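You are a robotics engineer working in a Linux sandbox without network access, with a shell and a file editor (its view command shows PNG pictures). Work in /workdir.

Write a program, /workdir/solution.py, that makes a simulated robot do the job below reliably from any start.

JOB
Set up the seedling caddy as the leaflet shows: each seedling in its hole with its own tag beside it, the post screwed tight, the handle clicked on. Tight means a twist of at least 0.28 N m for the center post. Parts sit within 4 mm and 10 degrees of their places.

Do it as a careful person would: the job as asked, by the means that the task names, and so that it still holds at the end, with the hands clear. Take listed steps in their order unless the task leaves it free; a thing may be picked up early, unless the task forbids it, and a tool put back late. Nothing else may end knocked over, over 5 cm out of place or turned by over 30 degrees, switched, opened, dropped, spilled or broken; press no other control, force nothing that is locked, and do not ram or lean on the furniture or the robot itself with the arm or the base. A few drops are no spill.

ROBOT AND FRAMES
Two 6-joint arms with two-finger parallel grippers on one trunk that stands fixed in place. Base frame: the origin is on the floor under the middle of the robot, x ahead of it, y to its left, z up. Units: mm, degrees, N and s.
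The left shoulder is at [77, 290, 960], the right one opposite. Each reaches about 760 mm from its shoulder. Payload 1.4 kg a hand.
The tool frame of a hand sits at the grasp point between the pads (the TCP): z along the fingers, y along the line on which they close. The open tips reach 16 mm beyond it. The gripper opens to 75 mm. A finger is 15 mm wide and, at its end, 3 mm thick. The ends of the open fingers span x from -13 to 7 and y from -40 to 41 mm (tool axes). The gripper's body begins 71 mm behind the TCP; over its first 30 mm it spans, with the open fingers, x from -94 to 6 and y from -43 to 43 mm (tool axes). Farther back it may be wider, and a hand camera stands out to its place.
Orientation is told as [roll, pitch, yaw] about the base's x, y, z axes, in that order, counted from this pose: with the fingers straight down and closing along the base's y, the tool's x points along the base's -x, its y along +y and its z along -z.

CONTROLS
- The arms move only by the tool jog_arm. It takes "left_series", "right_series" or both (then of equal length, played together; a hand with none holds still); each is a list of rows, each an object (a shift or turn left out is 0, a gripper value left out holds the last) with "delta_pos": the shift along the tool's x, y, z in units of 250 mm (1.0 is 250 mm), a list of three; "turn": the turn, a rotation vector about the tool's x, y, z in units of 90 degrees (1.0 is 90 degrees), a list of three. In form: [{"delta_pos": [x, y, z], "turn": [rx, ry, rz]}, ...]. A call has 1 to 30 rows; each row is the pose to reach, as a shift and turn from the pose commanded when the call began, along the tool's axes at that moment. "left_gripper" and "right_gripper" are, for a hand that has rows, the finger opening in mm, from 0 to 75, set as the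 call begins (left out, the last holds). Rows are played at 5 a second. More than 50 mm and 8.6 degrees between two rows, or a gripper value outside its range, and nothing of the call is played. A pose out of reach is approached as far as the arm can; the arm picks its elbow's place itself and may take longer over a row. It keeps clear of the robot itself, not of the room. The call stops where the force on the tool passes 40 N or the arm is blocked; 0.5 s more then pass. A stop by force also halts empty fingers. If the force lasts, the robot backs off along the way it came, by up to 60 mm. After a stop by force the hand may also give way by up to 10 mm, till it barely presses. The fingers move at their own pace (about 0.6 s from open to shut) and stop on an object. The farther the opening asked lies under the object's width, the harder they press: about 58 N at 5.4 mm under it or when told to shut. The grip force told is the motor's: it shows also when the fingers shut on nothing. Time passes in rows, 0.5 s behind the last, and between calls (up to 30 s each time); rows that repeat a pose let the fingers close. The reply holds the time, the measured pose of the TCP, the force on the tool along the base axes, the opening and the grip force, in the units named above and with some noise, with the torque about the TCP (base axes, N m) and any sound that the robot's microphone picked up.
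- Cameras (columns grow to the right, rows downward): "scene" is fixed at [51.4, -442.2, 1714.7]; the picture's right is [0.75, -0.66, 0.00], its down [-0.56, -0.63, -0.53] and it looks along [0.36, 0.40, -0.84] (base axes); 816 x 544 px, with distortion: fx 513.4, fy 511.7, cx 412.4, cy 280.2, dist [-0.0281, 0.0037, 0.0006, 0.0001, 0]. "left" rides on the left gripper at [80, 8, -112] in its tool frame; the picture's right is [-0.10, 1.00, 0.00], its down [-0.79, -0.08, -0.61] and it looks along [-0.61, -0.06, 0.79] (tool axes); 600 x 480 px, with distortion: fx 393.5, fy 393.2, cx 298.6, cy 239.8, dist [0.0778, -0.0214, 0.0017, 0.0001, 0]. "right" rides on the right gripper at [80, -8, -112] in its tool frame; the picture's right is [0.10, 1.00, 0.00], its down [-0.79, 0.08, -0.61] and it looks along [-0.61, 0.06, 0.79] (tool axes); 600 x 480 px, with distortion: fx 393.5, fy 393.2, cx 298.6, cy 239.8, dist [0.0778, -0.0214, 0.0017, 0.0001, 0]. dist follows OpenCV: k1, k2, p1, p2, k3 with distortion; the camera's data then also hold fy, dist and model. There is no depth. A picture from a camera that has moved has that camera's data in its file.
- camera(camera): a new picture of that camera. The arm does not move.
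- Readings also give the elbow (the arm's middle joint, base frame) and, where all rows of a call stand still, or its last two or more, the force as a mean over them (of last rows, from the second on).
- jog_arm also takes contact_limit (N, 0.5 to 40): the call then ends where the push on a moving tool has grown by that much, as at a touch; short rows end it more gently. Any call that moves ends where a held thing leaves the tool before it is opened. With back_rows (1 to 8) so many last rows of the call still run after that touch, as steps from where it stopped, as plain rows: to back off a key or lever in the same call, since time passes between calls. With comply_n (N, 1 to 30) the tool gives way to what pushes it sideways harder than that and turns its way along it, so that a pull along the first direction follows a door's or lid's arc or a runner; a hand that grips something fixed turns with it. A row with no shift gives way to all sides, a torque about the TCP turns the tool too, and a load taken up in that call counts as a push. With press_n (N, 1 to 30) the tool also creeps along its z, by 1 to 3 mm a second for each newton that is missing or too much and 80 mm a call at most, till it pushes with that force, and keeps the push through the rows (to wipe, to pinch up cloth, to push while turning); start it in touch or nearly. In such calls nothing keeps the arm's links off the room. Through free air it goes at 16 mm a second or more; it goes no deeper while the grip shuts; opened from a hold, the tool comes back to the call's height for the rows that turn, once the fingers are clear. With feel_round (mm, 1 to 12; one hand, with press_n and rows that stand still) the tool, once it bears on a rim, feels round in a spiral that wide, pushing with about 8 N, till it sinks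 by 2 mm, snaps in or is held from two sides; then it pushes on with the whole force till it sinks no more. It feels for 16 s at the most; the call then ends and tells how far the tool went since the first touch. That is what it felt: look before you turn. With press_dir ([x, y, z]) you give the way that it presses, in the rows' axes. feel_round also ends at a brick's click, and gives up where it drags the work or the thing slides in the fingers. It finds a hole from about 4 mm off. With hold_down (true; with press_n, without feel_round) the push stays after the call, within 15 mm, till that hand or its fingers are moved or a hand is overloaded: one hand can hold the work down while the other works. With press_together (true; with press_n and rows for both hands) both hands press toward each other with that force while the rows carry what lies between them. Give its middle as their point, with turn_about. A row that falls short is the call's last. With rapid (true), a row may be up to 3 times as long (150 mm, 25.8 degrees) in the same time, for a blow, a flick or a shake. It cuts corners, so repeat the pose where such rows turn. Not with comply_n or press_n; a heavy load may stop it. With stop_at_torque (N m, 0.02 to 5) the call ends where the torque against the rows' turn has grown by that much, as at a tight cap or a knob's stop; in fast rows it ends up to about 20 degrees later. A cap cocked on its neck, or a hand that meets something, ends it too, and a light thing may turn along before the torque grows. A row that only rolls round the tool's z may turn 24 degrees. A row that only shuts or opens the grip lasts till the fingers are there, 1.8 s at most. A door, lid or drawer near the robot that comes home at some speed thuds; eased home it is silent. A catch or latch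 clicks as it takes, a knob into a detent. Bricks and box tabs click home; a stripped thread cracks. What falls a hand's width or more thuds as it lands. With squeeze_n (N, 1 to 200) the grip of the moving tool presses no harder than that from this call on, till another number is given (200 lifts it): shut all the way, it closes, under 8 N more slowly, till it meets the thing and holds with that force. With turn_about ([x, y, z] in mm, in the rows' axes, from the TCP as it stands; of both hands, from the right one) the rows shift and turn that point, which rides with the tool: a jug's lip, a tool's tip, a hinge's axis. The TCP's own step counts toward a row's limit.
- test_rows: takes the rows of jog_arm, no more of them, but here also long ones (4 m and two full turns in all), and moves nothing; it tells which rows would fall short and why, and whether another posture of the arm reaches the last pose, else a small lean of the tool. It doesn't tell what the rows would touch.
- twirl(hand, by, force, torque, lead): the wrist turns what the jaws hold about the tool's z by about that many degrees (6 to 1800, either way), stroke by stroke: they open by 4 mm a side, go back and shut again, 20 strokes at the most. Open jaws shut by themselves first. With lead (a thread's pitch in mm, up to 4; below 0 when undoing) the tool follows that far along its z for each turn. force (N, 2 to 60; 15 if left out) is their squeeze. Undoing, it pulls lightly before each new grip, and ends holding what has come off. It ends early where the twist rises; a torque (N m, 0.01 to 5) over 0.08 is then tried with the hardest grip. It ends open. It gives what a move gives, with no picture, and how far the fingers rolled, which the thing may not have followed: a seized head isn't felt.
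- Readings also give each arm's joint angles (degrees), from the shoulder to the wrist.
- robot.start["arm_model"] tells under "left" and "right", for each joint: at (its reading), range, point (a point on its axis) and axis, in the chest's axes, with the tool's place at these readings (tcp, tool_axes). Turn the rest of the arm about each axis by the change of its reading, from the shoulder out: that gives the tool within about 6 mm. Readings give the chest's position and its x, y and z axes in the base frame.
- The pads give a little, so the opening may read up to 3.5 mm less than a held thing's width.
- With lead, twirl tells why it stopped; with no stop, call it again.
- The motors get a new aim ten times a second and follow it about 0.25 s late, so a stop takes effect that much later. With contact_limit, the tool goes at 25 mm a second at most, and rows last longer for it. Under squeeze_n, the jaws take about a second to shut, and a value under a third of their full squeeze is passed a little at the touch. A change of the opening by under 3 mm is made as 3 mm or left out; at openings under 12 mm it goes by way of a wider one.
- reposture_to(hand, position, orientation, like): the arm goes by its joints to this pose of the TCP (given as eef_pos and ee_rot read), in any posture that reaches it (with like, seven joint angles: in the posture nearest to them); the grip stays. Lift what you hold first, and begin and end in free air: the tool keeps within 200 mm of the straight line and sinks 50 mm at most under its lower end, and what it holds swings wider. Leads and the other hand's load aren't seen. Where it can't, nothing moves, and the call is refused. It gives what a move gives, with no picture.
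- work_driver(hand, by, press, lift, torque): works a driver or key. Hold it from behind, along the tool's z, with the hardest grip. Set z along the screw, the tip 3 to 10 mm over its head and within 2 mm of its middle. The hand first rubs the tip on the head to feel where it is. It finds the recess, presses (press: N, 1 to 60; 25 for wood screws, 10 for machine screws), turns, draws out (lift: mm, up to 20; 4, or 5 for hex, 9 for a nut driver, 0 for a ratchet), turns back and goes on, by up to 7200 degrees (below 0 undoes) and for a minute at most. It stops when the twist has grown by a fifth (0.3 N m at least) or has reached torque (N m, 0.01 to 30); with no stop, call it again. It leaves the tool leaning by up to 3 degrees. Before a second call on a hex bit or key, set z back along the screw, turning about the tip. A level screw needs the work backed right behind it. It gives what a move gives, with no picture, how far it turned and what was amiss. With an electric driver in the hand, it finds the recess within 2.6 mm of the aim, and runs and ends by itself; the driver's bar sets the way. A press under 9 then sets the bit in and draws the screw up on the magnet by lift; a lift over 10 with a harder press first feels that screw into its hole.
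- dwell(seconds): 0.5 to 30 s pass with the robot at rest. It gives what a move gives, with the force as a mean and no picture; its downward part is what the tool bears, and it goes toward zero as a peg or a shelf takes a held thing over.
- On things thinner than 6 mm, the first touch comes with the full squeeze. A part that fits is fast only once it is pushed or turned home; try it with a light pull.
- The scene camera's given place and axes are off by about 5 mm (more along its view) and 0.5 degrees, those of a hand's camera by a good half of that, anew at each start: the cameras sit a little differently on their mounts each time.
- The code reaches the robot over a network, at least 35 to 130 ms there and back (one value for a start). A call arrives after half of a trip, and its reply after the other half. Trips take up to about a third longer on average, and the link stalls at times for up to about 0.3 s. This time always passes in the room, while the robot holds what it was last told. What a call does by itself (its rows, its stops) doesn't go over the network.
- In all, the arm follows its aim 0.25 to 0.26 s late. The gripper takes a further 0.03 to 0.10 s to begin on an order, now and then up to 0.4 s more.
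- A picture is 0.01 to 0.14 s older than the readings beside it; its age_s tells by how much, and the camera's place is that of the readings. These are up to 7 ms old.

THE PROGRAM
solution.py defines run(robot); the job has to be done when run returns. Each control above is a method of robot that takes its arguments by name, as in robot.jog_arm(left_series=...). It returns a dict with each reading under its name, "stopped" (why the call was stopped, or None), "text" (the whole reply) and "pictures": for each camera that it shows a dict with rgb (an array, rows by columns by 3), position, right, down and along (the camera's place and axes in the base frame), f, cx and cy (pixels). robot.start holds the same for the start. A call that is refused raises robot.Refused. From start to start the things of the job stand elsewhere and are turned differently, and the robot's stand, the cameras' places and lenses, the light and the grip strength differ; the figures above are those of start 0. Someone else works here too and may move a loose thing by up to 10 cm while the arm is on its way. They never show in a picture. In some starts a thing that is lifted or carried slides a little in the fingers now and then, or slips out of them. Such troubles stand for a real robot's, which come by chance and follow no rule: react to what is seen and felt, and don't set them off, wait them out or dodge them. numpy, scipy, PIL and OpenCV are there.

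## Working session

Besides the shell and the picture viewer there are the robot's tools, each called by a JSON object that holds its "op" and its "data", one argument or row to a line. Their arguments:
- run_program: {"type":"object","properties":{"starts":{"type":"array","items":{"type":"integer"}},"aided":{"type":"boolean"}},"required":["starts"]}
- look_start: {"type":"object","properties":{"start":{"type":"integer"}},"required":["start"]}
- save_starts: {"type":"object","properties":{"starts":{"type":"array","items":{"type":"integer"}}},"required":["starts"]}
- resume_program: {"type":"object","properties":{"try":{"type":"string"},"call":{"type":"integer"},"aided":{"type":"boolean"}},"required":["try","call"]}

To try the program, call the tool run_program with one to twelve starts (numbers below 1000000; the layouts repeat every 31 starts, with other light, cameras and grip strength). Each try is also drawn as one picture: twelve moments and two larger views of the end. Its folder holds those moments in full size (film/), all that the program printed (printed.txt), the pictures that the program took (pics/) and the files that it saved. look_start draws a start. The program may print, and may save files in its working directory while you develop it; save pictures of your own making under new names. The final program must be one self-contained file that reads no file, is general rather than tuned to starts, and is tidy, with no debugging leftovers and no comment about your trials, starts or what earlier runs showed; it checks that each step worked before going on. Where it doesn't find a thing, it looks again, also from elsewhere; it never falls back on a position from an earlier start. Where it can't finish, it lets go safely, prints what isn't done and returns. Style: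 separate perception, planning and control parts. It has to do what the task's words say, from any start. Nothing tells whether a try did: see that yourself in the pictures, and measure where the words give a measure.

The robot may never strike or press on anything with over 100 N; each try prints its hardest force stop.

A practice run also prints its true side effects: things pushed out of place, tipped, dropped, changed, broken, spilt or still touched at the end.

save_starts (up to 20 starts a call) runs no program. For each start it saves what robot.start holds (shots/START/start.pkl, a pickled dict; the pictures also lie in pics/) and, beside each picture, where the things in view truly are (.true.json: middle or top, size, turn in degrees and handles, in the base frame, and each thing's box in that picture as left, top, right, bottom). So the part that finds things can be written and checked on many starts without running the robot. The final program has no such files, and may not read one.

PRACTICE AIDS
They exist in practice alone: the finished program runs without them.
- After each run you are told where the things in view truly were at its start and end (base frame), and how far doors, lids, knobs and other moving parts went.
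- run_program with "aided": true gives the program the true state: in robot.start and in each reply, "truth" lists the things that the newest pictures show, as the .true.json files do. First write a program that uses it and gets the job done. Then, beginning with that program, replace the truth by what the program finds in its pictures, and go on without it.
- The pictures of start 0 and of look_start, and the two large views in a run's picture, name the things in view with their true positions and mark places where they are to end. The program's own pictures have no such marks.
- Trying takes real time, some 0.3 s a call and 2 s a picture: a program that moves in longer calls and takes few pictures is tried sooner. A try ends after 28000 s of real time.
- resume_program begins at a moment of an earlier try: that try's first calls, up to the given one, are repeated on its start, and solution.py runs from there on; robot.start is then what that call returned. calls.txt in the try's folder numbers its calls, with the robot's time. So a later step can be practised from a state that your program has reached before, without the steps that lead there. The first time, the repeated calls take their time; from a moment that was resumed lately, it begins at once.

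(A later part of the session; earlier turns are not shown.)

View /workdir/v/m.png

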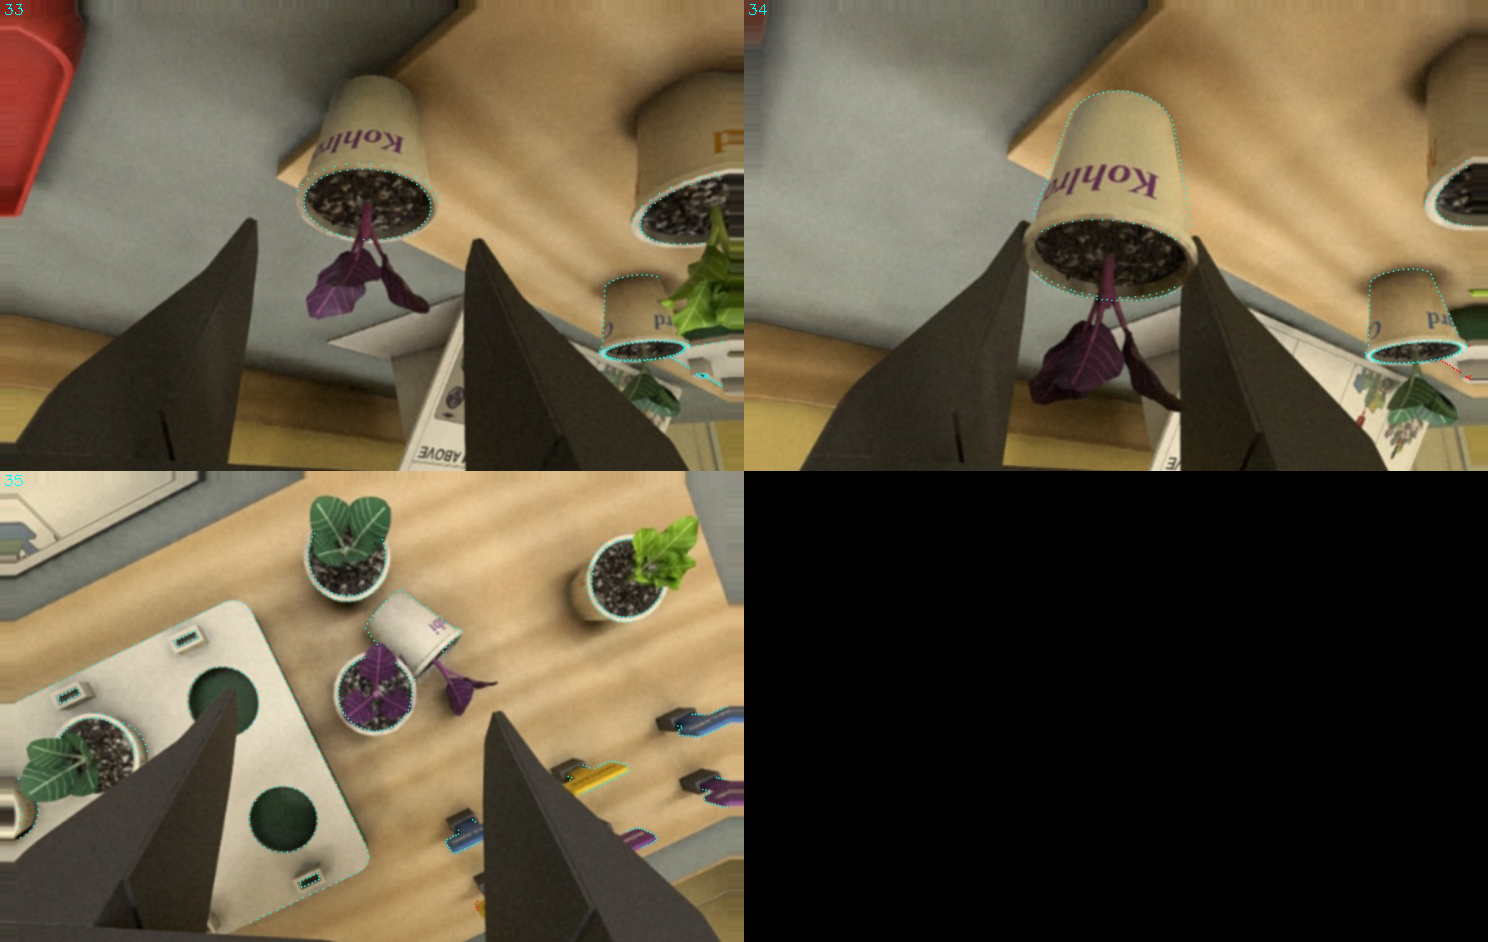

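```bash
cd /workdir/dev && ls && wc -l src/* && cat src/70_job*
```

```text
ba.pkl
ba.py
ba2.pkl
ba2.py
ba3.py
ba4.py
base.py
body.py
body2.py
build.sh
cal.pkl
cams.pkl
crop.py
dbg.py
e1.py
e2.py
e3.py
e4.py
e5.py
e6.py
e7.py
ed.py
ex1.py
ex2.py
ex3.py
ex4.py
ex5.py
ex6.py
fitlib.py
geo1.py
geo2.py
geo3.py
geo4.py
geo5.py
geo6.py
geo7.py
geo8.py
kin0.py
layouts.pkl
leaf.py
lg.sh
mock.py
mont.py
ob.py
ov.py
p1.py
p2.py
p3.py
p4.py
p5.py
p6.py
p7.py
p8.py
p9.py
plateT.pkl
pm.py
res.sh
scan.pkl
semi.py
sol.py
src
src_v1
src_v2
src_v3
src_v4
src_v5
src_v6
src_v7
src_v8
src_v9
stroke.py
t.py
t1.py
t10.py
t11.py
t12.py
t13.py
t14.py
t15.py
t16.py
t17.py
t18.py
t19.py
t2.py
t20.py
t21.py
t22.py
t23.py
t24.py
t25.py
t26.py
t27.py
t28.py
t29.py
t3.py
t30.py
t31.py
t32.py
t33.py
t34.py
t35.py
t36.py
t37.py
t38.py
t39.py
t4.py
t40.py
t41.py
t42.py
t43.py
t44.py
t45.py
t46.py
t47.py
t48.py
t5.py
t50.py
t51.py
t52.py
t53.py
t54.py
t55.py
t56.py
t6.py
t60.py
t61.py
t62.py
t63.py
t64.py
t65.py
t66.py
t67.py
t7.py
t8.py
t9.py
tagT.pkl
trayT.pkl
vis.py
   100 src/10_basics.py
   327 src/20_shapes.py
    79 src/30_kinematics.py
   369 src/40_perception.py
   115 src/45_calibration.py
   372 src/47_world.py
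   416 src/50_planning.py
   579 src/60_control.py
   205 src/70_job.py
  2562 total


# ---------------------------------------------------------------------------------------------------
# The job
# ---------------------------------------------------------------------------------------------------

class Job(Fitter):
    TRIES = 10
    FAR, NEAR = 522.0, 512.0
    SPOTS = {1: ((30, 320), (-140, 270)), -1: ((50, -260), (70, -420), (-130, -230), (-130, -320))}
    HAUNTS = {TAG: ((-130, -230), (-130, -320)), CUP: ((50, -260), (70, -420), (60, -540), (-50, -330)),
              PLATE: ((30, 320),), POST: ((-140, 270), (-60, 400)), HANDLE: ((-140, 270), (-200, 370), (-60, 450))}
    SLANTS = (Z - 0.7 * X, Z - 0.4 * X + 0.5 * Y, Z - 0.4 * X - 0.5 * Y, Z)

    def __init__(self, robot):
        super().__init__(robot)
        self.mishaps = (Trouble, robot.Refused, np.linalg.LinAlgError)
        self.tours_in_vain = 0

    def survey(self):
        """Finds the tray, calibrates each arm on it, and looks over each arm's side of the bench."""
        for side in (1, -1):
            self.arm = self.arms[side]
            self.park()
        for x, y in ((480, 80), (480, -80), (480, 240), (400, 80), (600, 80)):
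            if not self.world.base:
                self.view(np.array([x, y, BOARD_TOP]), 430, [])
        if not self.world.base:
            raise Trouble("the tray is not in sight")
        for side in (-1, 1):
            self.use(side)
            earlier = []
            for distance in (380, 300, 340, 290):
                self.view(carry(self.world.caddy, 30 * Z), distance, earlier, [self.world.base])
            self.world.calibration.copy_landmark(TRAY, BENCH)
            for spot in self.SPOTS[side]:
                self.view(carry(self.world.bench, (*spot, 20)), 320, [], self.world.things, self.SLANTS[0])

    def unclear(self):
        return [thing for thing in self.world.things
                if not thing.held and (thing.doubted or thing.shape.kind_colours and not thing.kind)]

    def tour(self):
        """Spots and slants for a search: first where the missing things are mostly kept, then all over the bench."""
        if self.tours_in_vain >= 2:
            return
        for slant in self.SLANTS[1:]:
            for shape, spots in self.HAUNTS.items():
                yield from ((spot, slant) for spot in spots if self.world.lacks(shape))
        for slant in self.SLANTS[::3]:
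            for y in range(-540, 460, 165):
                yield from (((x, y), slant) for x in ((-160, 0, 130) if y % 2 else (130, 0, -160)))
        self.tours_in_vain += 1

    def take_stock(self):
        """Looks again till each thing is known: first where an unclear one was, then elsewhere."""
        world, eyes, tour = self.world, {}, self.tour()
        slants = collections.defaultdict(lambda: list(self.SLANTS))
        while self.unclear() or any(map(world.lacks, STOCK)):
            thing = next((thing for thing in self.unclear() if slants[thing]), None)
            if thing:
                distance = 230 if thing not in eyes and not thing.is_landmark else 330
                self.view(thing.middle, distance, eyes.setdefault(thing, []), [thing], slants[thing].pop(0))
                continue
            spot, slant = next(tour, (None, None))
            if spot is None:
                missing = [shape.name for shape in STOCK if world.lacks(shape)] or ["kind of a seedling or tag"]
                raise Trouble(f"the {missing[0]} is not to be seen")
            self.view(carry(world.bench, (*spot, 20)), 340, [], world.things, slant)

    def choose(self, berth):
        """The thing for a berth: one that is on the caddy already, or else of twins the left one for the left berth."""
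        world = self.world
        twins = [other for other in CUP_BERTHS + TAG_BERTHS if other.name == berth.name and other is not berth]
        things = [thing for thing in world.all(berth.shape) if thing.kind == berth.kind]
        for twin in twins:
            gaps = [twin.miss(world.caddy, thing.frame)[0] for thing in things]
            if min(gaps, default=NEVER) < 20:
                things.pop(np.argmin(gaps))
        if not things:
            for thing in world.all(berth.shape):
                thing.votes *= thing.settled
            raise Trouble(f"no {berth.name} is left")
        leftward = np.sign(sum(berth.poses[0, 1, 3] - twin.poses[0, 1, 3] for twin in twins))
        return max(things, key=lambda thing: (berth.miss(world.caddy, thing.frame)[0] < 20,
                                              world.over_caddy(thing.middle), leftward * thing.middle[1]))

    def sits(self, thing, berth):
        """Whether a thing is in its berth. One that seems to be just out of it is first looked at more closely."""
        earlier = []
        for slant in self.SLANTS[:2]:
            if berth.holds(self.world.caddy, thing) or berth.miss(self.world.caddy, thing.frame)[0] > 10:
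                break
            self.view(thing.middle, max(200, 2 * thing.shape.radius), earlier, [thing], slant)
        return berth.holds(self.world.caddy, thing)

    def fill(self, berth):
        """Carries the right thing, by stopovers if need be, till it is seen in the berth."""
        if self.held and (self.plan is None or berth is PLATE_BERTH):
            self.lay_aside()
        elif self.held:
            self.replan(berth)
        for _ in range(6):
            self.take_stock()
            if not self.held:
                thing = self.choose(berth)
                thing.settled = self.sits(thing, berth)
                if thing.settled:
                    return thing
                if berth is PLATE_BERTH and not self.world.over_caddy(thing.middle):
                    self.preview(thing, berth)
                self.take(thing, berth)
            self.set_down(berth)
        raise Trouble(f"the {berth.name} does not sit in its place")

    def lay_plate(self):
        self.fill(PLATE_BERTH)
        self.world.cover()

    def draw_near(self):
        """Slides a far caddy nearer, so that the hand gets to the far sockets without touching the plants."""
        for _ in range(2):
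            self.take_stock()
            place = self.world.caddy[:3, 3]
            shift = self.planner.free_shift(np.array([self.NEAR - place[0], self.world.bench[1, 3] - place[1], 0]))
            if place[0] > self.FAR and length(shift) > 5:
                self.drag(self.world.base, shift, 0)

    def fit_post(self):
        self.take_stock()
        if not self.world.one(POST).settled:
            self.fill(POST_LOOSE)
        post = self.world.one(POST)
        self.screw(post)
        if not POST_BERTH.holds(self.world.caddy, post):
            raise Trouble("the post is not down on the plate")

    def put_back(self):
        """Slides the caddy back toward where it stood."""
        for _ in range(2):
            self.take_stock()
            shift = self.planner.free_shift((self.world.bench - self.world.caddy)[:3, 3] * (1, 1, 0))
            if length(shift) > 25:
                self.drag(self.world.one(POST), shift, 8)

    def fit_handle(self):
        self.press(self.fill(HANDLE_LOOSE))
        if not self.clicked:
            raise Trouble("the handle has not clicked")

    def review(self):
        """Looks at the seedlings and tags afresh, and mends what is out of place."""
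        world, earlier = self.world, []
        if self.held:
            self.lay_aside()
        for thing in world.all(CUP) + world.all(TAG):
            thing.doubted, thing.settled = True, False
        for slant in self.SLANTS[:3]:
            self.view(carry(world.caddy, 60 * Z), 300, earlier, world.things, slant)
        for berth in CUP_BERTHS + TAG_BERTHS:
            self.fill(berth)

    def inspect(self):
        self.review()
        for berth in (POST_BERTH, HANDLE_BERTH):
            if not self.sits(self.world.one(berth.shape), berth):
                raise Trouble(f"the {berth.name} does not sit in its place")

    def clear_hands(self, put_down):
        if self.held:
            put_down()
        self.park()

    def persist(self, step):
        """Tries a step again after each trouble. Returns whether it got done."""
        for attempt in range(self.TRIES):
            try:
                if attempt:
                    self.recover()
                step()
                return True
            except self.mishaps as trouble:
                print(f"Trouble: {trouble}")
        return False

    def steps(self):
        """The steps in the leaflet's order, each with its name."""
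        return [("find the parts", self.survey), ("lay the plate on the tray", self.lay_plate),
                ("bring the caddy within reach", self.draw_near),
                *((f"set a {berth.name}", functools.partial(self.fill, berth)) for berth in CUP_BERTHS + TAG_BERTHS),
                ("check the seedlings and tags", self.review),
                ("screw the post tight", self.fit_post), ("put the caddy where it stood", self.put_back),
                ("click the handle on", self.fit_handle), ("check the caddy", self.inspect)]

    def work(self):
        left = self.steps()
        while left and self.persist(left[0][1]):
            left.pop(0)
        if not any(self.persist(functools.partial(self.clear_hands, way)) for way in (self.lay_aside, self.hand_back)):
            left.append(("take the hand away", None))
        print("Not done: " + "; ".join(name for name, _ in left) if left else "The caddy is set up.")


def run(robot):
    Job(robot).work()
```

```bash
cd /workdir/dev && cat src/50_planning*
```

```text
# ---------------------------------------------------------------------------------------------------
# Planning: where to look from, how to grasp, and which way to go
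# ---------------------------------------------------------------------------------------------------

STANDOFF = 50.0
LIFT = 35.0
HOVER = 20.0
NEVER = np.inf


class Obstacles:
    """Placed solids, for clearance tests."""

    def __init__(self, placed):
        self.planes, bounds = [], []
        for solid, frame in placed:
            normals, corners = solid.planes[:, :3] @ frame[:3, :3].T, carry(frame, solid.corners)
            self.planes.append((normals.T, solid.planes[:, 3] - normals @ frame[:3, 3] + 3 * solid.soft))
            bounds.append((corners.min(0), corners.max(0)))
        self.low, self.high = np.moveaxis(np.array(bounds), 1, 0)

    def clearance(self, frames, skin, enough=15.0):
        """For each pose of a skin of points, its distance from the nearest solid, up to what is enough."""
        points = carry(frames.reshape(-1, 4, 4), skin)
        least = np.full(len(points), enough)
        low, high = self.low - enough, self.high + enough
        near = np.all((points.min(1)[:, None] < high) & (points.max(1)[:, None] > low), -1)
        for index in np.flatnonzero(near.any(0)):
            chosen = np.flatnonzero(near[:, index])
            rows, columns = np.nonzero(np.all((points[chosen] > low[index]) & (points[chosen] < high[index]), -1))
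            normals, offsets = self.planes[index]
            np.minimum.at(least, chosen[rows], (points[chosen[rows], columns] @ normals + offsets).max(1))
        return least.reshape(frames.shape[:-2])


def lines(frames, ways, distances):
    """Each pose shifted along its way by each of the distances."""
    return pose(np.asarray(ways)[..., None, :] * np.asarray(distances, float)[:, None]) @ frames[..., None, :, :]


def extremes(points):
    return points[ConvexHull(points).vertices]


def shortfall(values, least, ample):
    """A cost of 1 at the least value that will do, falling to 0 at an ample one."""
    return np.where(values < least, NEVER, (np.clip(ample - values, 0, None) / (ample - least)) ** 2)


def cheapest(bounds, extra_cost):
    """The index and cost of the best choice, where extra costs are slow to get and never negative."""
    best = (None, NEVER)
    for index in np.argsort(bounds):
        if bounds[index] >= best[1]:
            break
        best = min(best, (index, bounds[index] + extra_cost(index)), key=lambda pair: pair[1])
    return best


def subdivided(side, corners, shift, angle):
    """Joint angles along straight lines through the corners, in steps of the tool no longer than given."""
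    steps = [corners[:1]]
    for start, end in zip(corners, corners[1:]):
        tools = tool_at(side, np.linspace(start, end, 13))
        changes = change_between(tools[:-1], tools[1:])
        count = int(np.ceil(12 * max(length(changes[:, :3]).max() / shift, length(changes[:, 3:]).max() / angle)))
        steps.append(np.linspace(start, end, count + 1)[1:])
    return np.vstack(steps)


def next_aim(aim, misses, leeway):
    """Shifts the aim toward where a hole most likely lies, after pecks that missed it at these offsets."""
    spots = np.column_stack(grid(np.linspace(-4, 4, 33), np.linspace(-4, 4, 33), [0])) * leeway
    chances = (1 + (length(spots) / (2 * leeway)) ** 2) ** -2
    for miss in misses:
        chances *= 1 - 0.9 * np.exp(-(length((spots - miss)[:, :2]) / leeway) ** 2)
    step = np.clip(0.7 * (spots[chances.argmax()] - misses[-1]) * (1, 1, 0), -2 * leeway, 2 * leeway)
    return np.clip(aim + step, -7 * leeway, 7 * leeway)


def off_centre(side, tools, point):
    """How far a point lies toward the border of the picture, which is at 1."""
    seen = carry(inverse(tools @ camera_mount(side)), point)
    across, down = (np.degrees(np.arctan2(seen[..., axis], seen[..., 2])) for axis in (0, 1))
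    return np.maximum(np.abs(across) / 35, np.abs(down + 6) / 24)


@dataclass(eq=False)
class Berth:
    """A place for a thing: its equally good poses in the caddy's frame, and the lift at which it comes free there."""
    shape: Shape
    poses: np.ndarray
    depth: float = 0.0
    kind: str = None

    @classmethod
    def upright(cls, shape, place, depth, kind=None):
        return cls(shape, pose(place, rot(Z, np.arange(0, 360, shape.period or 15.0))), depth, kind)

    @property
    def name(self):
        return f"{self.kind} {self.shape.name}" if self.kind else self.shape.name

    def miss(self, caddy, frame):
        """How far a pose is from the berth: its middle across and above it (mm), and in angle."""
        changes = change_between(self.poses @ pose(self.shape.centre), inverse(caddy) @ frame @ pose(self.shape.centre))
        angle = length(changes[:, 3:]).min() if self.shape.period else angle_between(caddy[:3, 2], frame[:3, 2])
        return length(changes[0, :2]), changes[0, 2], angle

    def holds(self, caddy, thing):
        across, above, angle = self.miss(caddy, thing.frame)
        return not thing.held and thing.kind == self.kind and across < 5 and -6 < above < 3 and angle < self.shape.lean


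POST_SEAT, THREAD, SNAP = PLATE_SEAT + HUB_TOP, 5.5, 1.5
PLATE_BERTH = Berth.upright(PLATE, PLATE_SEAT * Z, STUD_TIP - PLATE_SEAT + 4)
CUP_BERTHS = [Berth.upright(CUP, (*at, TRAY_FLOOR), PLATE_SEAT - TRAY_FLOOR, kind) for at, kind in LEAFLET.items()]
TAG_BERTHS = [Berth.upright(TAG, (*at, PLATE_SEAT), SOCKET_TOP, kind) for at, kind in SOCKETS.items()]
POST_BERTH = Berth.upright(POST, POST_SEAT * Z, STUD_TIP - POST_SEAT)
POST_LOOSE = Berth.upright(POST, (POST_SEAT + THREAD) * Z, POST_BERTH.depth - THREAD)
HANDLE_BERTH = Berth.upright(HANDLE, (POST_SEAT + POST_SHOULDER) * Z, POST_TOP - POST_SHOULDER)
HANDLE_LOOSE = Berth.upright(HANDLE, (POST_SEAT + POST_SHOULDER + SNAP) * Z, HANDLE_BERTH.depth - SNAP)
HANDLE_ANY_WAY = replace(HANDLE_LOOSE, poses=HANDLE_LOOSE.poses[0] @ pose(axes=rot(Z, np.arange(0, 360, 10.0))))


@dataclass
class Transfer:
    """One carry: the arm, the tool in the thing's frame, where it ends, and the open hand's way at each end."""
    side: int
    grasp: np.ndarray
    berth: Berth
    goal: np.ndarray
    way_in: np.ndarray
    way_out: np.ndarray
    opening: float
    cost: float


class Station:
    """Rates the tool poses at which one arm takes a thing up or sets it down."""
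    WAYS = np.array([0.0, 0.5, 1.0])
    GRAZE = 9.0

    def __init__(self, planner, side, thing, opening, rise=LIFT):
        self.planner, self.side, self.shape, self.rise = planner, side, thing.shape, rise
        self.obstacles = Obstacles([(solid, shifted(frame, -self.GRAZE * Z) if solid in BENCH.solids[:2] else frame)
                                    for solid, frame in planner.world.solids(without=[thing])])
        self.open_hand = hand_skin(side, opening)
        self.extremes = extremes(self.open_hand)
        self.least_gap = -5 if thing.held else 1
        self.known = {}

    def bound(self, frames, grasps):
        """For each pose of the thing and each grasp, the cost that follows from the floor and the arm's posture."""
        tools = frames[..., None, :, :] @ grasps
        floors = carry(frames, self.shape.corners)[..., 2].min(-1, keepdims=True)
        costs = (angle_between(tools[..., :3, 2], -Z) / 50) ** 2
        heights = tools[..., 2, :3] @ self.extremes.T + tools[..., 2, 3:] - np.minimum(floors, BOARD_TOP)[..., None]
        costs += 2 * shortfall((heights + 9 * (self.extremes[:, 2] > 0)).min(-1), 6, 12)
        usable = costs < NEVER
        room = self.planner.room(self.side, lines(tools[usable], Z, (0, self.rise))).min(-1)
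        costs[usable] += 3 * shortfall(room, 3, 20)
        return costs + self.planner.distaste(self.side, tools)

    def rate(self, frame, grasp):
        """The cost of how tight it is there, and the best way for the open hand to come or go."""
        tool = frame @ grasp
        key = np.round(tool[:3] * (30, 30, 30, 1)).astype(int).tobytes()
            self.known[key] = self.examine(frame, tool)

    def examine(self, frame, tool):
        if self.obstacles.clearance(tool, self.open_hand, 2.0) < 1.5:
            return NEVER, Z
        ways = unit(np.outer(self.WAYS, Z) - np.outer(1 - self.WAYS, tool[:3, 2]))
        stops = lines(tool, ways, (0, 8, 18, 32, STANDOFF))
        gaps = self.obstacles.clearance(stops, self.open_hand, 12.0)
        own = Obstacles([(solid, frame) for solid in self.shape.solids]).clearance(stops, self.open_hand, 4.0)
        costs = 4 * shortfall(gaps.min(1), 1.5, 9) + shortfall(gaps[:, -1], 4, 12)
        costs += shortfall(own.min(1), self.least_gap, 4) + shortfall(self.planner.room(self.side, stops).min(1), 2, 8)
        costs += 2 * np.clip(off_centre(self.side, stops[:, -1], carry(frame, self.shape.centre)) - 0.5, 0, 1) ** 2
        rise = self.obstacles.clearance(lines(tool, Z, (15, LIFT)), hand_skin(self.side, self.shape.width), 8.0)
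        return costs.min() + 2 * shortfall(rise.min(), 1.5, 8), ways[costs.argmin()]


class Errand:
    """Plans how one thing gets to a berth: in one carry, or with stopovers at which it is grasped anew.

    A makeshift errand also considers the spare grasps, and opens the fingers less.
    """
    REGRASP, MOST_CARRIES = 3.0, 3

    def __init__(self, planner, thing, berth, holder, makeshift=False):
        shape = thing.shape
        self.world, self.thing, self.berth = planner.world, thing, berth
        self.opening = shape.width + 9 if makeshift else shape.opening
        rise = max(LIFT, berth.depth + HOVER)
        self.stations = [Station(planner, side, thing, self.opening, rise) for side in SIDES.values()]
        present = [inverse(thing.in_tool)[None]] if thing.held else []
        self.grasps = np.vstack([*present, shape.grasps, *(shape.spare_grasps if makeshift else ())])
        self.holds = list(itertools.product(self.stations, self.grasps))
        self.holder = holder

    def plan(self):
        """The first carry, with the cost of the whole errand; None if there is no way."""
        direct = self.search([], NEVER)
        if self.thing.settled or direct and direct.cost < self.REGRASP + 2:
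            return direct
        return self.search(self.stopovers(), direct.cost if direct else NEVER) or direct

    def search(self, stopovers, limit):
        """Takes the cheapest chain by the bounds and looks at it closely, till one bears the close look."""
        ends = [(None, None)] + [(berth, goal) for berth in (self.berth, *stopovers) for goal in berth.poses]
        frames = np.array([self.thing.frame] + [self.world.caddy @ goal for _, goal in ends[1:]])
        costs = np.hstack([station.bound(frames, self.grasps) for station in self.stations])
        ways = {}
        if self.thing.held:
            present = 0 if self.holder == self.stations[0].side else len(self.grasps)
            costs[0] = np.where(np.arange(len(self.holds)) == present, 0, NEVER)
            ways[0, present] = Z
        while True:
            cost, chain = self.cheapest_chain(costs)
            if cost >= limit:
                return None
            if all(link in ways for link in chain):
                (station, grasp), end = self.holds[chain[0][1]], ends[chain[1][0]]
                return Transfer(station.side, grasp, *end, ways[chain[0]], ways[chain[1]], self.opening, cost)
            for place, hold in set(chain) - set(ways):
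                station, grasp = self.holds[hold]
                extra, ways[place, hold] = station.rate(frames[place], grasp)
                costs[place, hold] += extra

    def cheapest_chain(self, costs):
        """The cost and the pairs of place and hold, from row 0 of the table to one of the berth's rows."""
        first_stop = 1 + len(self.berth.poses)
        waiting = np.where(np.arange(len(costs)) < first_stop, 0.0, NEVER)
        waiting[0], stages = NEVER, []
        for _ in range(self.MOST_CARRIES if first_stop < len(costs) else 1):
            open_rows = np.flatnonzero(waiting < NEVER)
            totals = costs[open_rows] + waiting[open_rows, None]
            onward = costs + totals.min(0)
            stages.append((onward.argmin(1), open_rows[totals.argmin(0)]))
            waiting[first_stop:] = onward[first_stop:].min(1) + self.REGRASP
        place, chain = 0, []
        for holds, places in reversed(stages):
            if not 0 < place < first_stop:
                chain += [(place, holds[place]), (places[holds[place]], holds[place])]
                place = chain[-1][0]
        return onward[0].min(), chain

    def stopovers(self):
        """Free holes and sockets, and free places on the board."""
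        shape, bench, caddy = self.thing.shape, self.world.bench, self.world.caddy
        obstacles = self.stations[0].obstacles
        free = [Berth(shape, other.poses[::1 if shape.period else 6], other.depth) for other in CUP_BERTHS + TAG_BERTHS
                if other.shape is shape and other is not self.berth
                and all(other.miss(caddy, thing.frame)[0] > 30 or thing.held for thing in self.world.all(shape))]
        free += [HANDLE_ANY_WAY] * (shape is HANDLE)
        x, y = grid(np.arange(-150, 91, 60), np.arange(-360, 361, 60))
        places = np.column_stack([x, y, 0 * x])
        spots, standing = carry(bench, places)[:, None, :2], obstacles.high[:, 2] > BOARD_TOP + 2
        gaps = length(spots - np.clip(spots, obstacles.low[standing, :2], obstacles.high[standing, :2])).min(1)
        places = places[(gaps > shape.radius + 15) & (x > shape.radius - 195)]
        rests = [shape.resting(rest.tilt, np.arange(0, 360, 30.0)) for rest in shape.rests if rest.steady]
        return free + [Berth(shape, inverse(caddy) @ bench @ shifted(poses, place))
                       for place in places[::1 + len(places) // 14] for poses in rests]


class Planner:
    MARGIN, SAFE_MARGIN = 22.0, 75.0
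    RAISING = np.array([0, -1, 0, 1, 0, 0])
    SIGHT = rot(Y, -24) @ Z
    SWEEP_STEP, SWEEP_STEPS = 6.0, 27

    def __init__(self, world):
        self.world, self.calibration = world, world.calibration
        self.shunned = {1: [], -1: []}

    def distaste(self, side, tools):
        """A cost for tool poses near those at which the arm has failed."""
        costs = np.zeros(tools.shape[:-2])
        for failed in self.shunned[side]:
            turned = 3 - np.sum(tools[..., :3, :3] * failed[:3, :3], (-1, -2))
            costs += 4 * np.exp(-turned / np.radians(25) ** 2 - (length((tools - failed)[..., :3, 3]) / 30) ** 2)
        return costs

    def room(self, side, tools):
        return room_left(self.calibration.readings_for(side, tools))

    def tools(self, side, joints):
        return self.calibration.tool(Stance(side, joints, joints, 0))

    def park(self, side):
        return joints_for(side, pose((258, 473 * side, 1000), hand_axes(40 * side, 10)))

    def route(self, side, start, end, skin, without=()):
        """Corners of a clear way between two sets of joint readings, raised no more than needed; or None."""
        obstacles = Obstacles(self.world.solids(without))
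        at_ends = obstacles.clearance(self.tools(side, np.array([start, end])), skin, self.MARGIN)
        best = (-NEVER, None)
        for rises in sorted(itertools.product((0, 4, 9, 15, 23, 33), repeat=2), key=sum):
            raised = np.array([start, end]) + np.outer(rises, self.RAISING)
            corners = np.array([start, *np.minimum(raised, np.maximum([start, end], HIGHEST - 3)), end])
            tools = self.tools(side, subdivided(side, corners, 14, 4))
            run = np.concatenate([[0], np.cumsum(length(np.diff(tools[:, :3, 3], axis=0)))])
            needed = np.minimum(self.MARGIN, np.minimum(at_ends[0] + run / 4, at_ends[1] + (run[-1] - run) / 4) - 2)
            gaps = obstacles.clearance(tools, skin, self.MARGIN)
            if np.all(gaps >= needed):
                return corners
            best = max(best, ((gaps - np.minimum(needed, 8)).min(), corners), key=lambda pair: pair[0])
        return best[1] if best[0] >= 0 else None

    def lookout(self, side, target, distance, earlier, floor, without, toward):
        """A tool pose from which the camera sees a point, unlike the earlier camera places; None if there is none."""
        def dislike(sights, _):
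            repeats = sum(shortfall(angle_between(sights, eye - target), -1, 35) for eye in earlier)
            return 2 * repeats + (angle_between(sights, toward) / 35) ** 2

        return self.best_view(side, target + 12 * np.array([X, -X, Y, -Y, Z]), [distance], floor, without, dislike)

    def side_view(self, side, thing, mouth):
        """A tool pose from which the free arm sees a held thing's foot, across the line of sight of the holding arm."""
        own_sight = unit(self.calibration.camera(self.world.bystander)[:3, 3] - mouth)
        wrist = carry(self.calibration.tool(self.world.bystander), WRIST_TO_TOOL)

        def dislike(sights, tools):
            costs = 4 * (unit(sights) @ own_sight) ** 2 + ((length(sights) - 200) / 130) ** 2
            costs += ((angle_between(sights, Z) - 55) / 15) ** 2
            if thing.shape.thin:
                face_on = np.abs(unit(sights) @ thing.frame[:3, 0])
                return costs + shortfall(face_on, EDGE_ON + 0.05, 0.4) + 6 * face_on ** 2
            return costs + 2 * shortfall(length(carry(tools, extremes(hand_skin(side, 75))) - wrist).min(-1), 100, 150)

        foot = mouth + np.vstack([np.outer(np.arange(2, 40, 6), Z), 5 * X + 2 * Z, -5 * X + 2 * Z])
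        return self.best_view(side, foot, np.arange(230, 441, 30), BOARD_TOP, [thing], dislike)

    def best_view(self, side, points, distances, floor, without, dislike):
        """The tool pose with a free view of the points whose line from them to the camera is least disliked."""
        azimuths, tilts, distances = grid(np.arange(-180, 180, 15), np.arange(-30, 61, 7.5), distances)
        axes = hand_axes(azimuths, tilts)
        sights = -distances[:, None] * (axes @ self.SIGHT)
        eyes = points.mean(0) + sights
        tools = pose(eyes - axes @ camera_mount(side)[:3, 3], axes)
        costs = 2 * shortfall(self.room(side, tools), 4, 25) + dislike(sights, tools) + self.distaste(side, tools)
        costs[tools[:, 2, 3] < floor] = NEVER
        placed, obstacles, skin = self.world.solids(without), Obstacles(self.world.solids()), hand_skin(side, 75)

        def hindrance(index):
            hidden = blocked(eyes[index], points, placed).mean()
            return 3 * hidden + shortfall(obstacles.clearance(tools[index], skin, 35.0), 20, 35)

        index, cost = cheapest(costs, hindrance)
        return tools[index] if cost < NEVER else None

    def lift(self, side, tool, skin, thing):
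        """The tool poses by which a thing is lifted: straight up, or inward from the table's edge if there is room."""
        inward = TABLE_EDGE + self.SAFE_MARGIN - carry(inverse(self.world.bench), thing.middle)[0]
        for rise in (15, 25, LIFT) if inward > 20 else ():
            stops = lines(shifted(tool, rise * Z), (LIFT - rise) * Z + inward * X, np.linspace(0, 1, 6))
            gaps = Obstacles(self.world.solids([thing])).clearance(stops[1:], skin, 8.0)
            if gaps.min() > 5 and self.room(side, stops).min() > 3:
                return stops[0], stops[-1]
        return (shifted(tool, LIFT * Z),)

    def escape(self, side, tool, skin, without):
        """The tool pose to which a hand gets away most freely."""
        homeward = unit((shoulder(side) - tool[:3, 3]) * (1, 1, 0))
        ways = unit(np.array([Z, Z - tool[:3, 2], -tool[:3, 2], Z + homeward / 2]))
        stops = lines(tool, ways, (10, 25, STANDOFF))
        merits = Obstacles(self.world.solids(without)).clearance(stops, skin, 8.0).sum(1) - np.arange(4) / 2
        return stops[np.argmax(merits + 5 * np.minimum(self.room(side, stops).min(1) - 2, 0)), -1]

    def free_shift(self, shift):
        """As much of a shift of the caddy as the things round it allow."""
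        base, shares = self.world.base, np.linspace(0, 1, 11)
        outline = crease(rounded(98, 122, 12, 3 - PLATE_SEAT), 8)[:, :3]
        skin = np.vstack([outline + rise * Z for rise in (0, 13, 26)])
        gaps = Obstacles(self.world.solids(self.world.riders())).clearance(lines(base.frame, shift, shares), skin, 2.5)
        return shift * shares[np.cumprod(gaps >= min(gaps[0], 2.0)).sum() - 1]

    def sweep(self, post):
        """The arm and the longest clockwise run of tool poses round an upright post's origin."""
        choices = []
        for side, tilt in itertools.product(SIDES.values(), range(0, 51, 10)):
            station = Station(self, side, post, POST.opening)
            grasps = grips(hand_axes(np.arange(720, 0, -self.SWEEP_STEP), tilt), POST_GRIP * Z, 6)
            tools = shifted(grasps, post.frame[:3, 3])
            free = self.room(side, tools) > 8
            free[free] = station.obstacles.clearance(tools[free], station.open_hand, 8.0) > 5 if free.any() else False
            run = max(np.split(grasps, np.flatnonzero(~free)), key=len)[1:]
            spare = max(0, len(run) - self.SWEEP_STEPS)
            choices.append((len(run) - spare - tilt / 8, side, run[spare // 2:][:self.SWEEP_STEPS]))
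        _, side, run = max(choices, key=lambda choice: choice[0])
        if len(run) < 6:
            raise Trouble("no hand can turn the post")
        return side, run

    def push(self, point, without):
        """The arm and the tool pose with which the shut fingers best push down on a point."""
        azimuths, tilts = grid(np.arange(0, 360, 10), np.arange(0, 61, 5))
        axes = hand_axes(azimuths, tilts)
        tools = grips(axes, point - np.minimum(tilts / 5, 6)[:, None] * axes[:, :, 0], 0)
        obstacles, choices = Obstacles(self.world.solids(without)), []
        for side in SIDES.values():
            costs = (tilts / 40) ** 2
            costs += 2 * shortfall(self.room(side, lines(tools, Z, (0, LIFT))).min(1), 3, 20)
            skin = hand_skin(side, 0)
            index, cost = cheapest(costs, lambda index: shortfall(obstacles.clearance(tools[index], skin, 20.0), 8, 20))
            choices.append((cost, side, index))
        cost, side, index = min(choices, key=lambda choice: choice[0])
        if cost == NEVER:
            raise Trouble("no hand can push there")
        return side, tools[index]
```

```bash
cd /workdir/dev && cat src/60_control* | head -330
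```

```text
# ---------------------------------------------------------------------------------------------------
# Control: the joints are springs with friction, so commands lead the wanted readings and shake them loose
# ---------------------------------------------------------------------------------------------------

class Arm:
    FRICTION = np.array([0.25, 1.0, 0.6, 0.8, 0.45, 0.45])
    STIFFNESS = np.radians([80, 75, 80, 14, 13, 13])
    DITHER = np.array([0.3, 1.3, -0.9, 1.1, 0.6, 0.7])
    ROWS = 30

    def __init__(self, robot, hand, calibration):
        self.robot, self.hand, self.side, self.calibration = robot, hand, SIDES[hand], calibration
        self.reply, self.partner = robot.start, None
        self.command, self.command_known = self.read, False
        self.droop = np.array([0, -0.2, -0.25, 0, 0, 0])
        self.sounds = ""

    def reading(self, name):
        return self.reply[f"{self.hand}_{name}"]

    @property
    def read(self):
        axes = Rotation.from_euler("xyz", self.reading("ee_rot"), degrees=True).as_matrix() @ FINGERS_DOWN
        return joints_for(self.side, pose(self.reading("eef_pos"), axes))

    @property
    def opening(self):
        return self.reading("grip_width")

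    @property
    def stance(self):
        return Stance(self.side, self.read, self.command, self.opening)

    @property
    def tool(self):
        return self.calibration.tool(self.stance)

    def readings_for(self, tools):
        return np.clip(self.calibration.readings_for(self.side, tools), LOWEST - 3, HIGHEST)

    def take_picture(self):
        picture = self.robot.camera(camera=self.hand)["pictures"][self.hand]
        axes = Rotation.from_matrix(np.column_stack([picture[name] for name in ("right", "down", "along")])).as_matrix()
        read = joints_for(self.side, pose(picture["position"], axes) @ inverse(camera_mount(self.side)))
        command = np.clip(self.command, read - 2 * self.FRICTION, read + 2 * self.FRICTION)
        return View(picture), Stance(self.side, read, command, self.opening)

    def reset_command(self):
        """Commands the present pose outright. Rows count from the command, which is unknown after a stop."""
        self.command = self.read
        with contextlib.suppress(self.robot.Refused):
            self.reply = self.robot.reposture_to(hand=self.hand, position=self.reading("eef_pos"),
                                                 orientation=self.reading("ee_rot"), like=self.reading("joint angles"))
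            self.command_known = True

    def play(self, commands, opening=None, **options):
        """Plays joint commands as rows."""
        commands = self.playable(np.clip(commands, LOWEST - 6, HIGHEST + 1))
        if opening is not None:
            options[f"{self.hand}_gripper"] = float(np.clip(opening, 0, 75))
        for first in range(0, len(commands), self.ROWS):
            chunk = commands[first:first + self.ROWS]
            steps = inverse(tool_at(self.side, self.command)) @ tool_at(self.side, chunk)
            options[f"{self.hand}_series"] = [
                {"delta_pos": (step[:3, 3] / 250).tolist(), "turn": (turn_of(step) / 90).tolist()} for step in steps]
            self.reply, self.command = self.robot.jog_arm(**options), chunk[-1]
            self.sounds += self.reply.get("heard") or ""
            stop = self.reply["stopped"] or "it cannot get there" * ("out of reach" in self.reply["text"])
            if stop:
                # A stop changes the commands of both arms.
                self.command, self.command_known = self.read, "now the measured one" in stop
                self.partner.command, self.partner.command_known = self.partner.read, False
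                if "torque grew" in stop:
                    return
                raise Trouble(f"the {self.hand} arm stopped: {stop}")

    def follow(self, legs, extra=0.0, **options):
        """Passes through runs of joint readings, leading each joint by its friction and pausing between the runs."""
        commands = [self.command[None]]
        for leg in legs:
            if len(leg) > 1:
                lead = self.FRICTION * np.tanh(np.gradient(leg, axis=0) * (len(leg) - 1) / 0.5)
                commands += [leg + self.droop + extra + 0.9 * lead]
        commands += [commands[-1][-1:]]
        self.play(np.vstack(commands[1:]), **options)

    def playable(self, commands):
        """The commands, with more of them where a row would be too long."""
        pairs = np.stack([np.vstack([self.command, commands[:-1]]), commands], 1)
        return np.vstack([np.vstack([subdivided(self.side, pair, 45, 7.5)[1:-1], pair[1]]) for pair in pairs])

    def travel(self, corners):
        if not self.command_known:
            self.reset_command()
        self.follow([subdivided(self.side, pair, 32, 6) for pair in np.stack([corners[:-1], corners[1:]], 1)])

    def slide(self, *tools, step=7.0):
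        """Moves the tool along straight lines."""
        legs = []
        for start, end in zip((self.tool, *tools), tools):
            change = change_between(start, end)
            count = int(np.ceil(max(length(change[:3]) / step, length(change[3:]) / 4)))
            legs.append(self.readings_for(nudged(start, np.linspace(0, 1, count + 1)[:, None] * change)))
        self.follow(legs)

    def shake(self, commands, strengths):
        """Plays each command with a swing of the dither, to and fro by turns."""
        swings = np.outer(strengths * (-1) ** np.arange(len(strengths)), self.DITHER)
        self.play(np.repeat(commands + swings, 2, 0))

    def settle(self, tool, tolerance=1.0, point=np.zeros(3), tries=3):
        """Brings a point that rides with the tool to its place, within the tolerance if it can."""
        wanted = self.readings_for(tool)
        for _ in range(tries):
            if length((carry(self.tool, point) - carry(tool, point)) * (1, 1, 0.5)) < tolerance:
                break
            self.shake(wanted + self.droop, np.linspace(1, 0.5, 6))
            self.droop = np.clip(self.droop + 0.3 * (wanted - self.read), -self.FRICTION / 2, self.FRICTION / 2)

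    def effort(self, joints, point, push):
        """How far the joints must be commanded beyond their readings to push down on a point."""
        true = joints + self.calibration.joint_errors(self.side, joints)
        return joint_torques(self.side, true, point, -push * Z) / self.STIFFNESS

    def lean(self, command):
        """Eases the command over to another while the hand is held in place by what it touches."""
        steps = subdivided(self.side, np.array([self.command, command]), 12, 3)
        self.play(np.vstack([steps[1:], command]))

    def wiggle(self, tool, point):
        """Shakes the hand toward a pose, with a light push down on a point that rides with it."""
        joints = self.readings_for(tool)
        self.shake(joints + self.effort(joints, carry(tool, point), 1.5), np.linspace(1, 0.5, 4))

    def step_back(self):
        """Draws the hand back from what it looks at, as far as that goes."""
        with contextlib.suppress(Trouble):
            self.play([joints_for(self.side, tool_at(self.side, self.command) @ pose(-30 * Planner.SIGHT))])

    def relax(self):
        self.lean(self.read)

    def pause(self, seconds):
        self.reply = self.robot.dwell(seconds=seconds)

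    def set_fingers(self, opening, squeeze=200.0):
        """Opens or shuts the fingers, and waits till they rest."""
        self.play(np.tile(self.command, (5, 1)), opening, squeeze_n=squeeze)
        for _ in range(6):
            before = self.opening
            if abs(before - opening) < 3:
                break
            self.play(np.tile(self.command, (3, 1)))
            if abs(self.opening - before) < 0.4:
                break


class Worker:
    """Looks, fetches and sets down, with one arm at a time."""

    def __init__(self, robot):
        self.world = World()
        self.planner = Planner(self.world)
        self.arms = {side: Arm(robot, hand, self.world.calibration) for hand, side in SIDES.items()}
        self.arm = self.arms[1]
        self.arm.partner, self.arms[-1].partner = self.arms[-1], self.arm
        self.held = self.plan = self.source = self.taken_by = None
        self.spotter_out, self.refusals, self.slides = False, 0, 0

    @property
    def skin(self):
        hand = hand_skin(self.arm.side, self.arm.opening)
        return np.vstack([hand, carry(self.held.in_tool, self.held.shape.skin)]) if self.held else hand

    def look(self):
        """Takes a picture into the world. One that surprises is taken again, since the arm may still have swayed."""
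        for again in (True, False):
            observer = Observer(self.world, *self.arm.take_picture())
            observer.observe()
            if not (again and observer.surprised):
                return observer.view.eye
            self.arm.pause(2)

    def failure(self, tool, message):
        """A trouble after which plans keep away from a tool pose."""
        self.planner.shunned[self.arm.side].append(tool)
        return Trouble(message)

    def use(self, side):
        if side != self.arm.side:
            self.park()
            self.arm = self.arms[side]

    def park(self):
        self.travel(self.planner.park(self.arm.side))

    def travel(self, joints):
        for _ in range(3):
            corners = self.planner.route(self.arm.side, self.arm.read, joints, self.skin, [self.held])
            if corners is not None:
                return self.arm.travel(corners)
            self.withdraw([self.held])
        raise Trouble("the hand has no clear way")

    def go(self, tool, opening=None):
        """Travels to a tool pose. The fingers narrow before the way, or widen after it."""
        if opening is not None and opening < self.arm.opening - 3:
            self.arm.set_fingers(opening)
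        self.travel(self.arm.readings_for(tool))
        if opening is not None and opening > self.arm.opening + 3:
            self.arm.set_fingers(opening)

    def view(self, target, distance, earlier, without=(), toward=Z):
        """Looks at a point from somewhere new, with the arm in use if that can."""
        floor = BOARD_TOP + 140 * any(map(self.world.lacks, STOCK))
        for side in (self.arm.side,) if self.held else (self.arm.side, -self.arm.side):
            tool = self.planner.lookout(side, target, distance, earlier, floor, [*without, self.held], toward)
            if tool is not None:
                self.use(side)
                self.go(tool, None if self.held else 75)
                earlier.append(self.look())
                return

    @contextlib.contextmanager
    def other_arm(self):
        """Changes to the free arm for a while. The arm in use stands still with what it holds."""
        arm, held = self.arm, self.held
        if held:
            held.frame = arm.tool @ held.in_tool
        self.world.stand_by(arm.stance)
        self.arm, self.held = arm.partner, None
        try:
            yield
        finally:
            self.arm, self.held = arm, held
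            self.world.stand_by(None)

    def call_spotter(self):
        """Sends the free arm to where it sees the held thing and the mouth of its berth from the side, if it can."""
        thing, mouth = self.held, carry(self.world.caddy @ self.plan.goal, self.plan.berth.depth * Z)
        with self.other_arm():
            tool = self.planner.side_view(self.arm.side, thing, mouth)
            if tool is not None:
                self.spotter_out = True
                self.go(tool)

    def dismiss_spotter(self):
        if self.spotter_out:
            with self.other_arm():
                self.park()
            self.spotter_out = False

    def check(self):
        """Looks at the caddy, with the spotter if there is one."""
        with self.other_arm() if self.spotter_out else contextlib.nullcontext():
            self.look()

    def transfer(self, thing, berth):
        for makeshift in (False, True):
            plan = Errand(self.planner, thing, berth, self.arm.side, makeshift).plan()
            if plan:
                return plan
        raise Trouble(f"there is no way to bring the {thing.name} to its place")

    def preview(self, thing, berth):
        """Looks at a berth from where the hand will be, for a thing that will hide it."""
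        plan = self.transfer(thing, berth)
        self.use(plan.side)
        self.go(shifted(self.world.caddy @ plan.goal @ plan.grasp, (berth.depth + 25) * Z), 75)
        self.look()

    def approach(self, thing, berth):
        """Brings the open hand before a thing and looks at it there, till the plan suits what is seen."""
        for _ in range(4):
            plan, planned = self.transfer(thing, berth), inverse(self.world.bench) @ thing.frame
            tool = thing.frame @ plan.grasp
            self.use(plan.side)
            self.go(shifted(tool, STANDOFF * plan.way_in), plan.opening)
            self.look()
            if not self.world.just_saw(thing) or thing.kind != berth.kind:
                thing.doubted = True
                raise self.failure(tool, f"the {berth.name} is not where it was")
            change = change_between(self.world.bench @ planned, thing.frame)
            if length(change[:3]) < 6 and length(change[3:]) < 6:
                return plan
        raise self.failure(tool, f"the {thing.name} is not seen in one place")

    def grips(self, shape):
        return 0.75 * shape.width < self.arm.opening < shape.width + 3

    def grip(self, thing, berth):
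        """Shuts the fingers on a thing in a way that suits its berth. Returns the plan."""
        plan = self.approach(thing, berth)
        arm, tool = self.arm, thing.frame @ plan.grasp
        arm.slide(tool)
        arm.settle(tool, 1.8)
        arm.set_fingers(0, thing.shape.squeeze)
        if not self.grips(thing.shape):
            thing.doubted = True
            raise self.failure(tool, f"the fingers missed the {thing.name}")
        return plan

    def let_go(self, plan):
        self.arm.relax()
        self.arm.set_fingers(plan.opening)
        self.held = None
        self.world.touch_caddy(0.6)
        self.arm.slide(shifted(self.arm.tool, STANDOFF * plan.way_out))
        self.look()

    def take(self, thing, berth):
        self.plan = self.grip(thing, berth)
        depth = HOLDER_TOP if thing.shape is TAG else 0.0
        self.source = Berth(thing.shape, (inverse(self.world.caddy) @ thing.frame)[None], depth)
        tool = thing.frame @ self.plan.grasp
        off_aim = carry(inverse(self.arm.tool), tool[:3, 3]) * (1, 0, 1)
        thing.in_tool = thing.taken = thing.gripped = thing.sighted = shifted(inverse(self.plan.grasp), off_aim)
        self.held, self.taken_by, self.refusals, self.slides = thing, self.plan, 0, 0
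        for arm in self.arms.values():
            arm.sounds = ""
        self.arm.slide(*self.planner.lift(self.arm.side, tool, self.skin, thing))
        self.look()

    def drag(self, thing, shift, rise):
        """Slides the caddy by one of its parts. Pulling up by some rise keeps it from tipping."""
        goal = inverse(self.world.caddy) @ shifted(thing.frame, shift)
        plan = self.grip(thing, Berth(thing.shape, goal[None]))
        arm, start = self.arm, self.arm.tool
```

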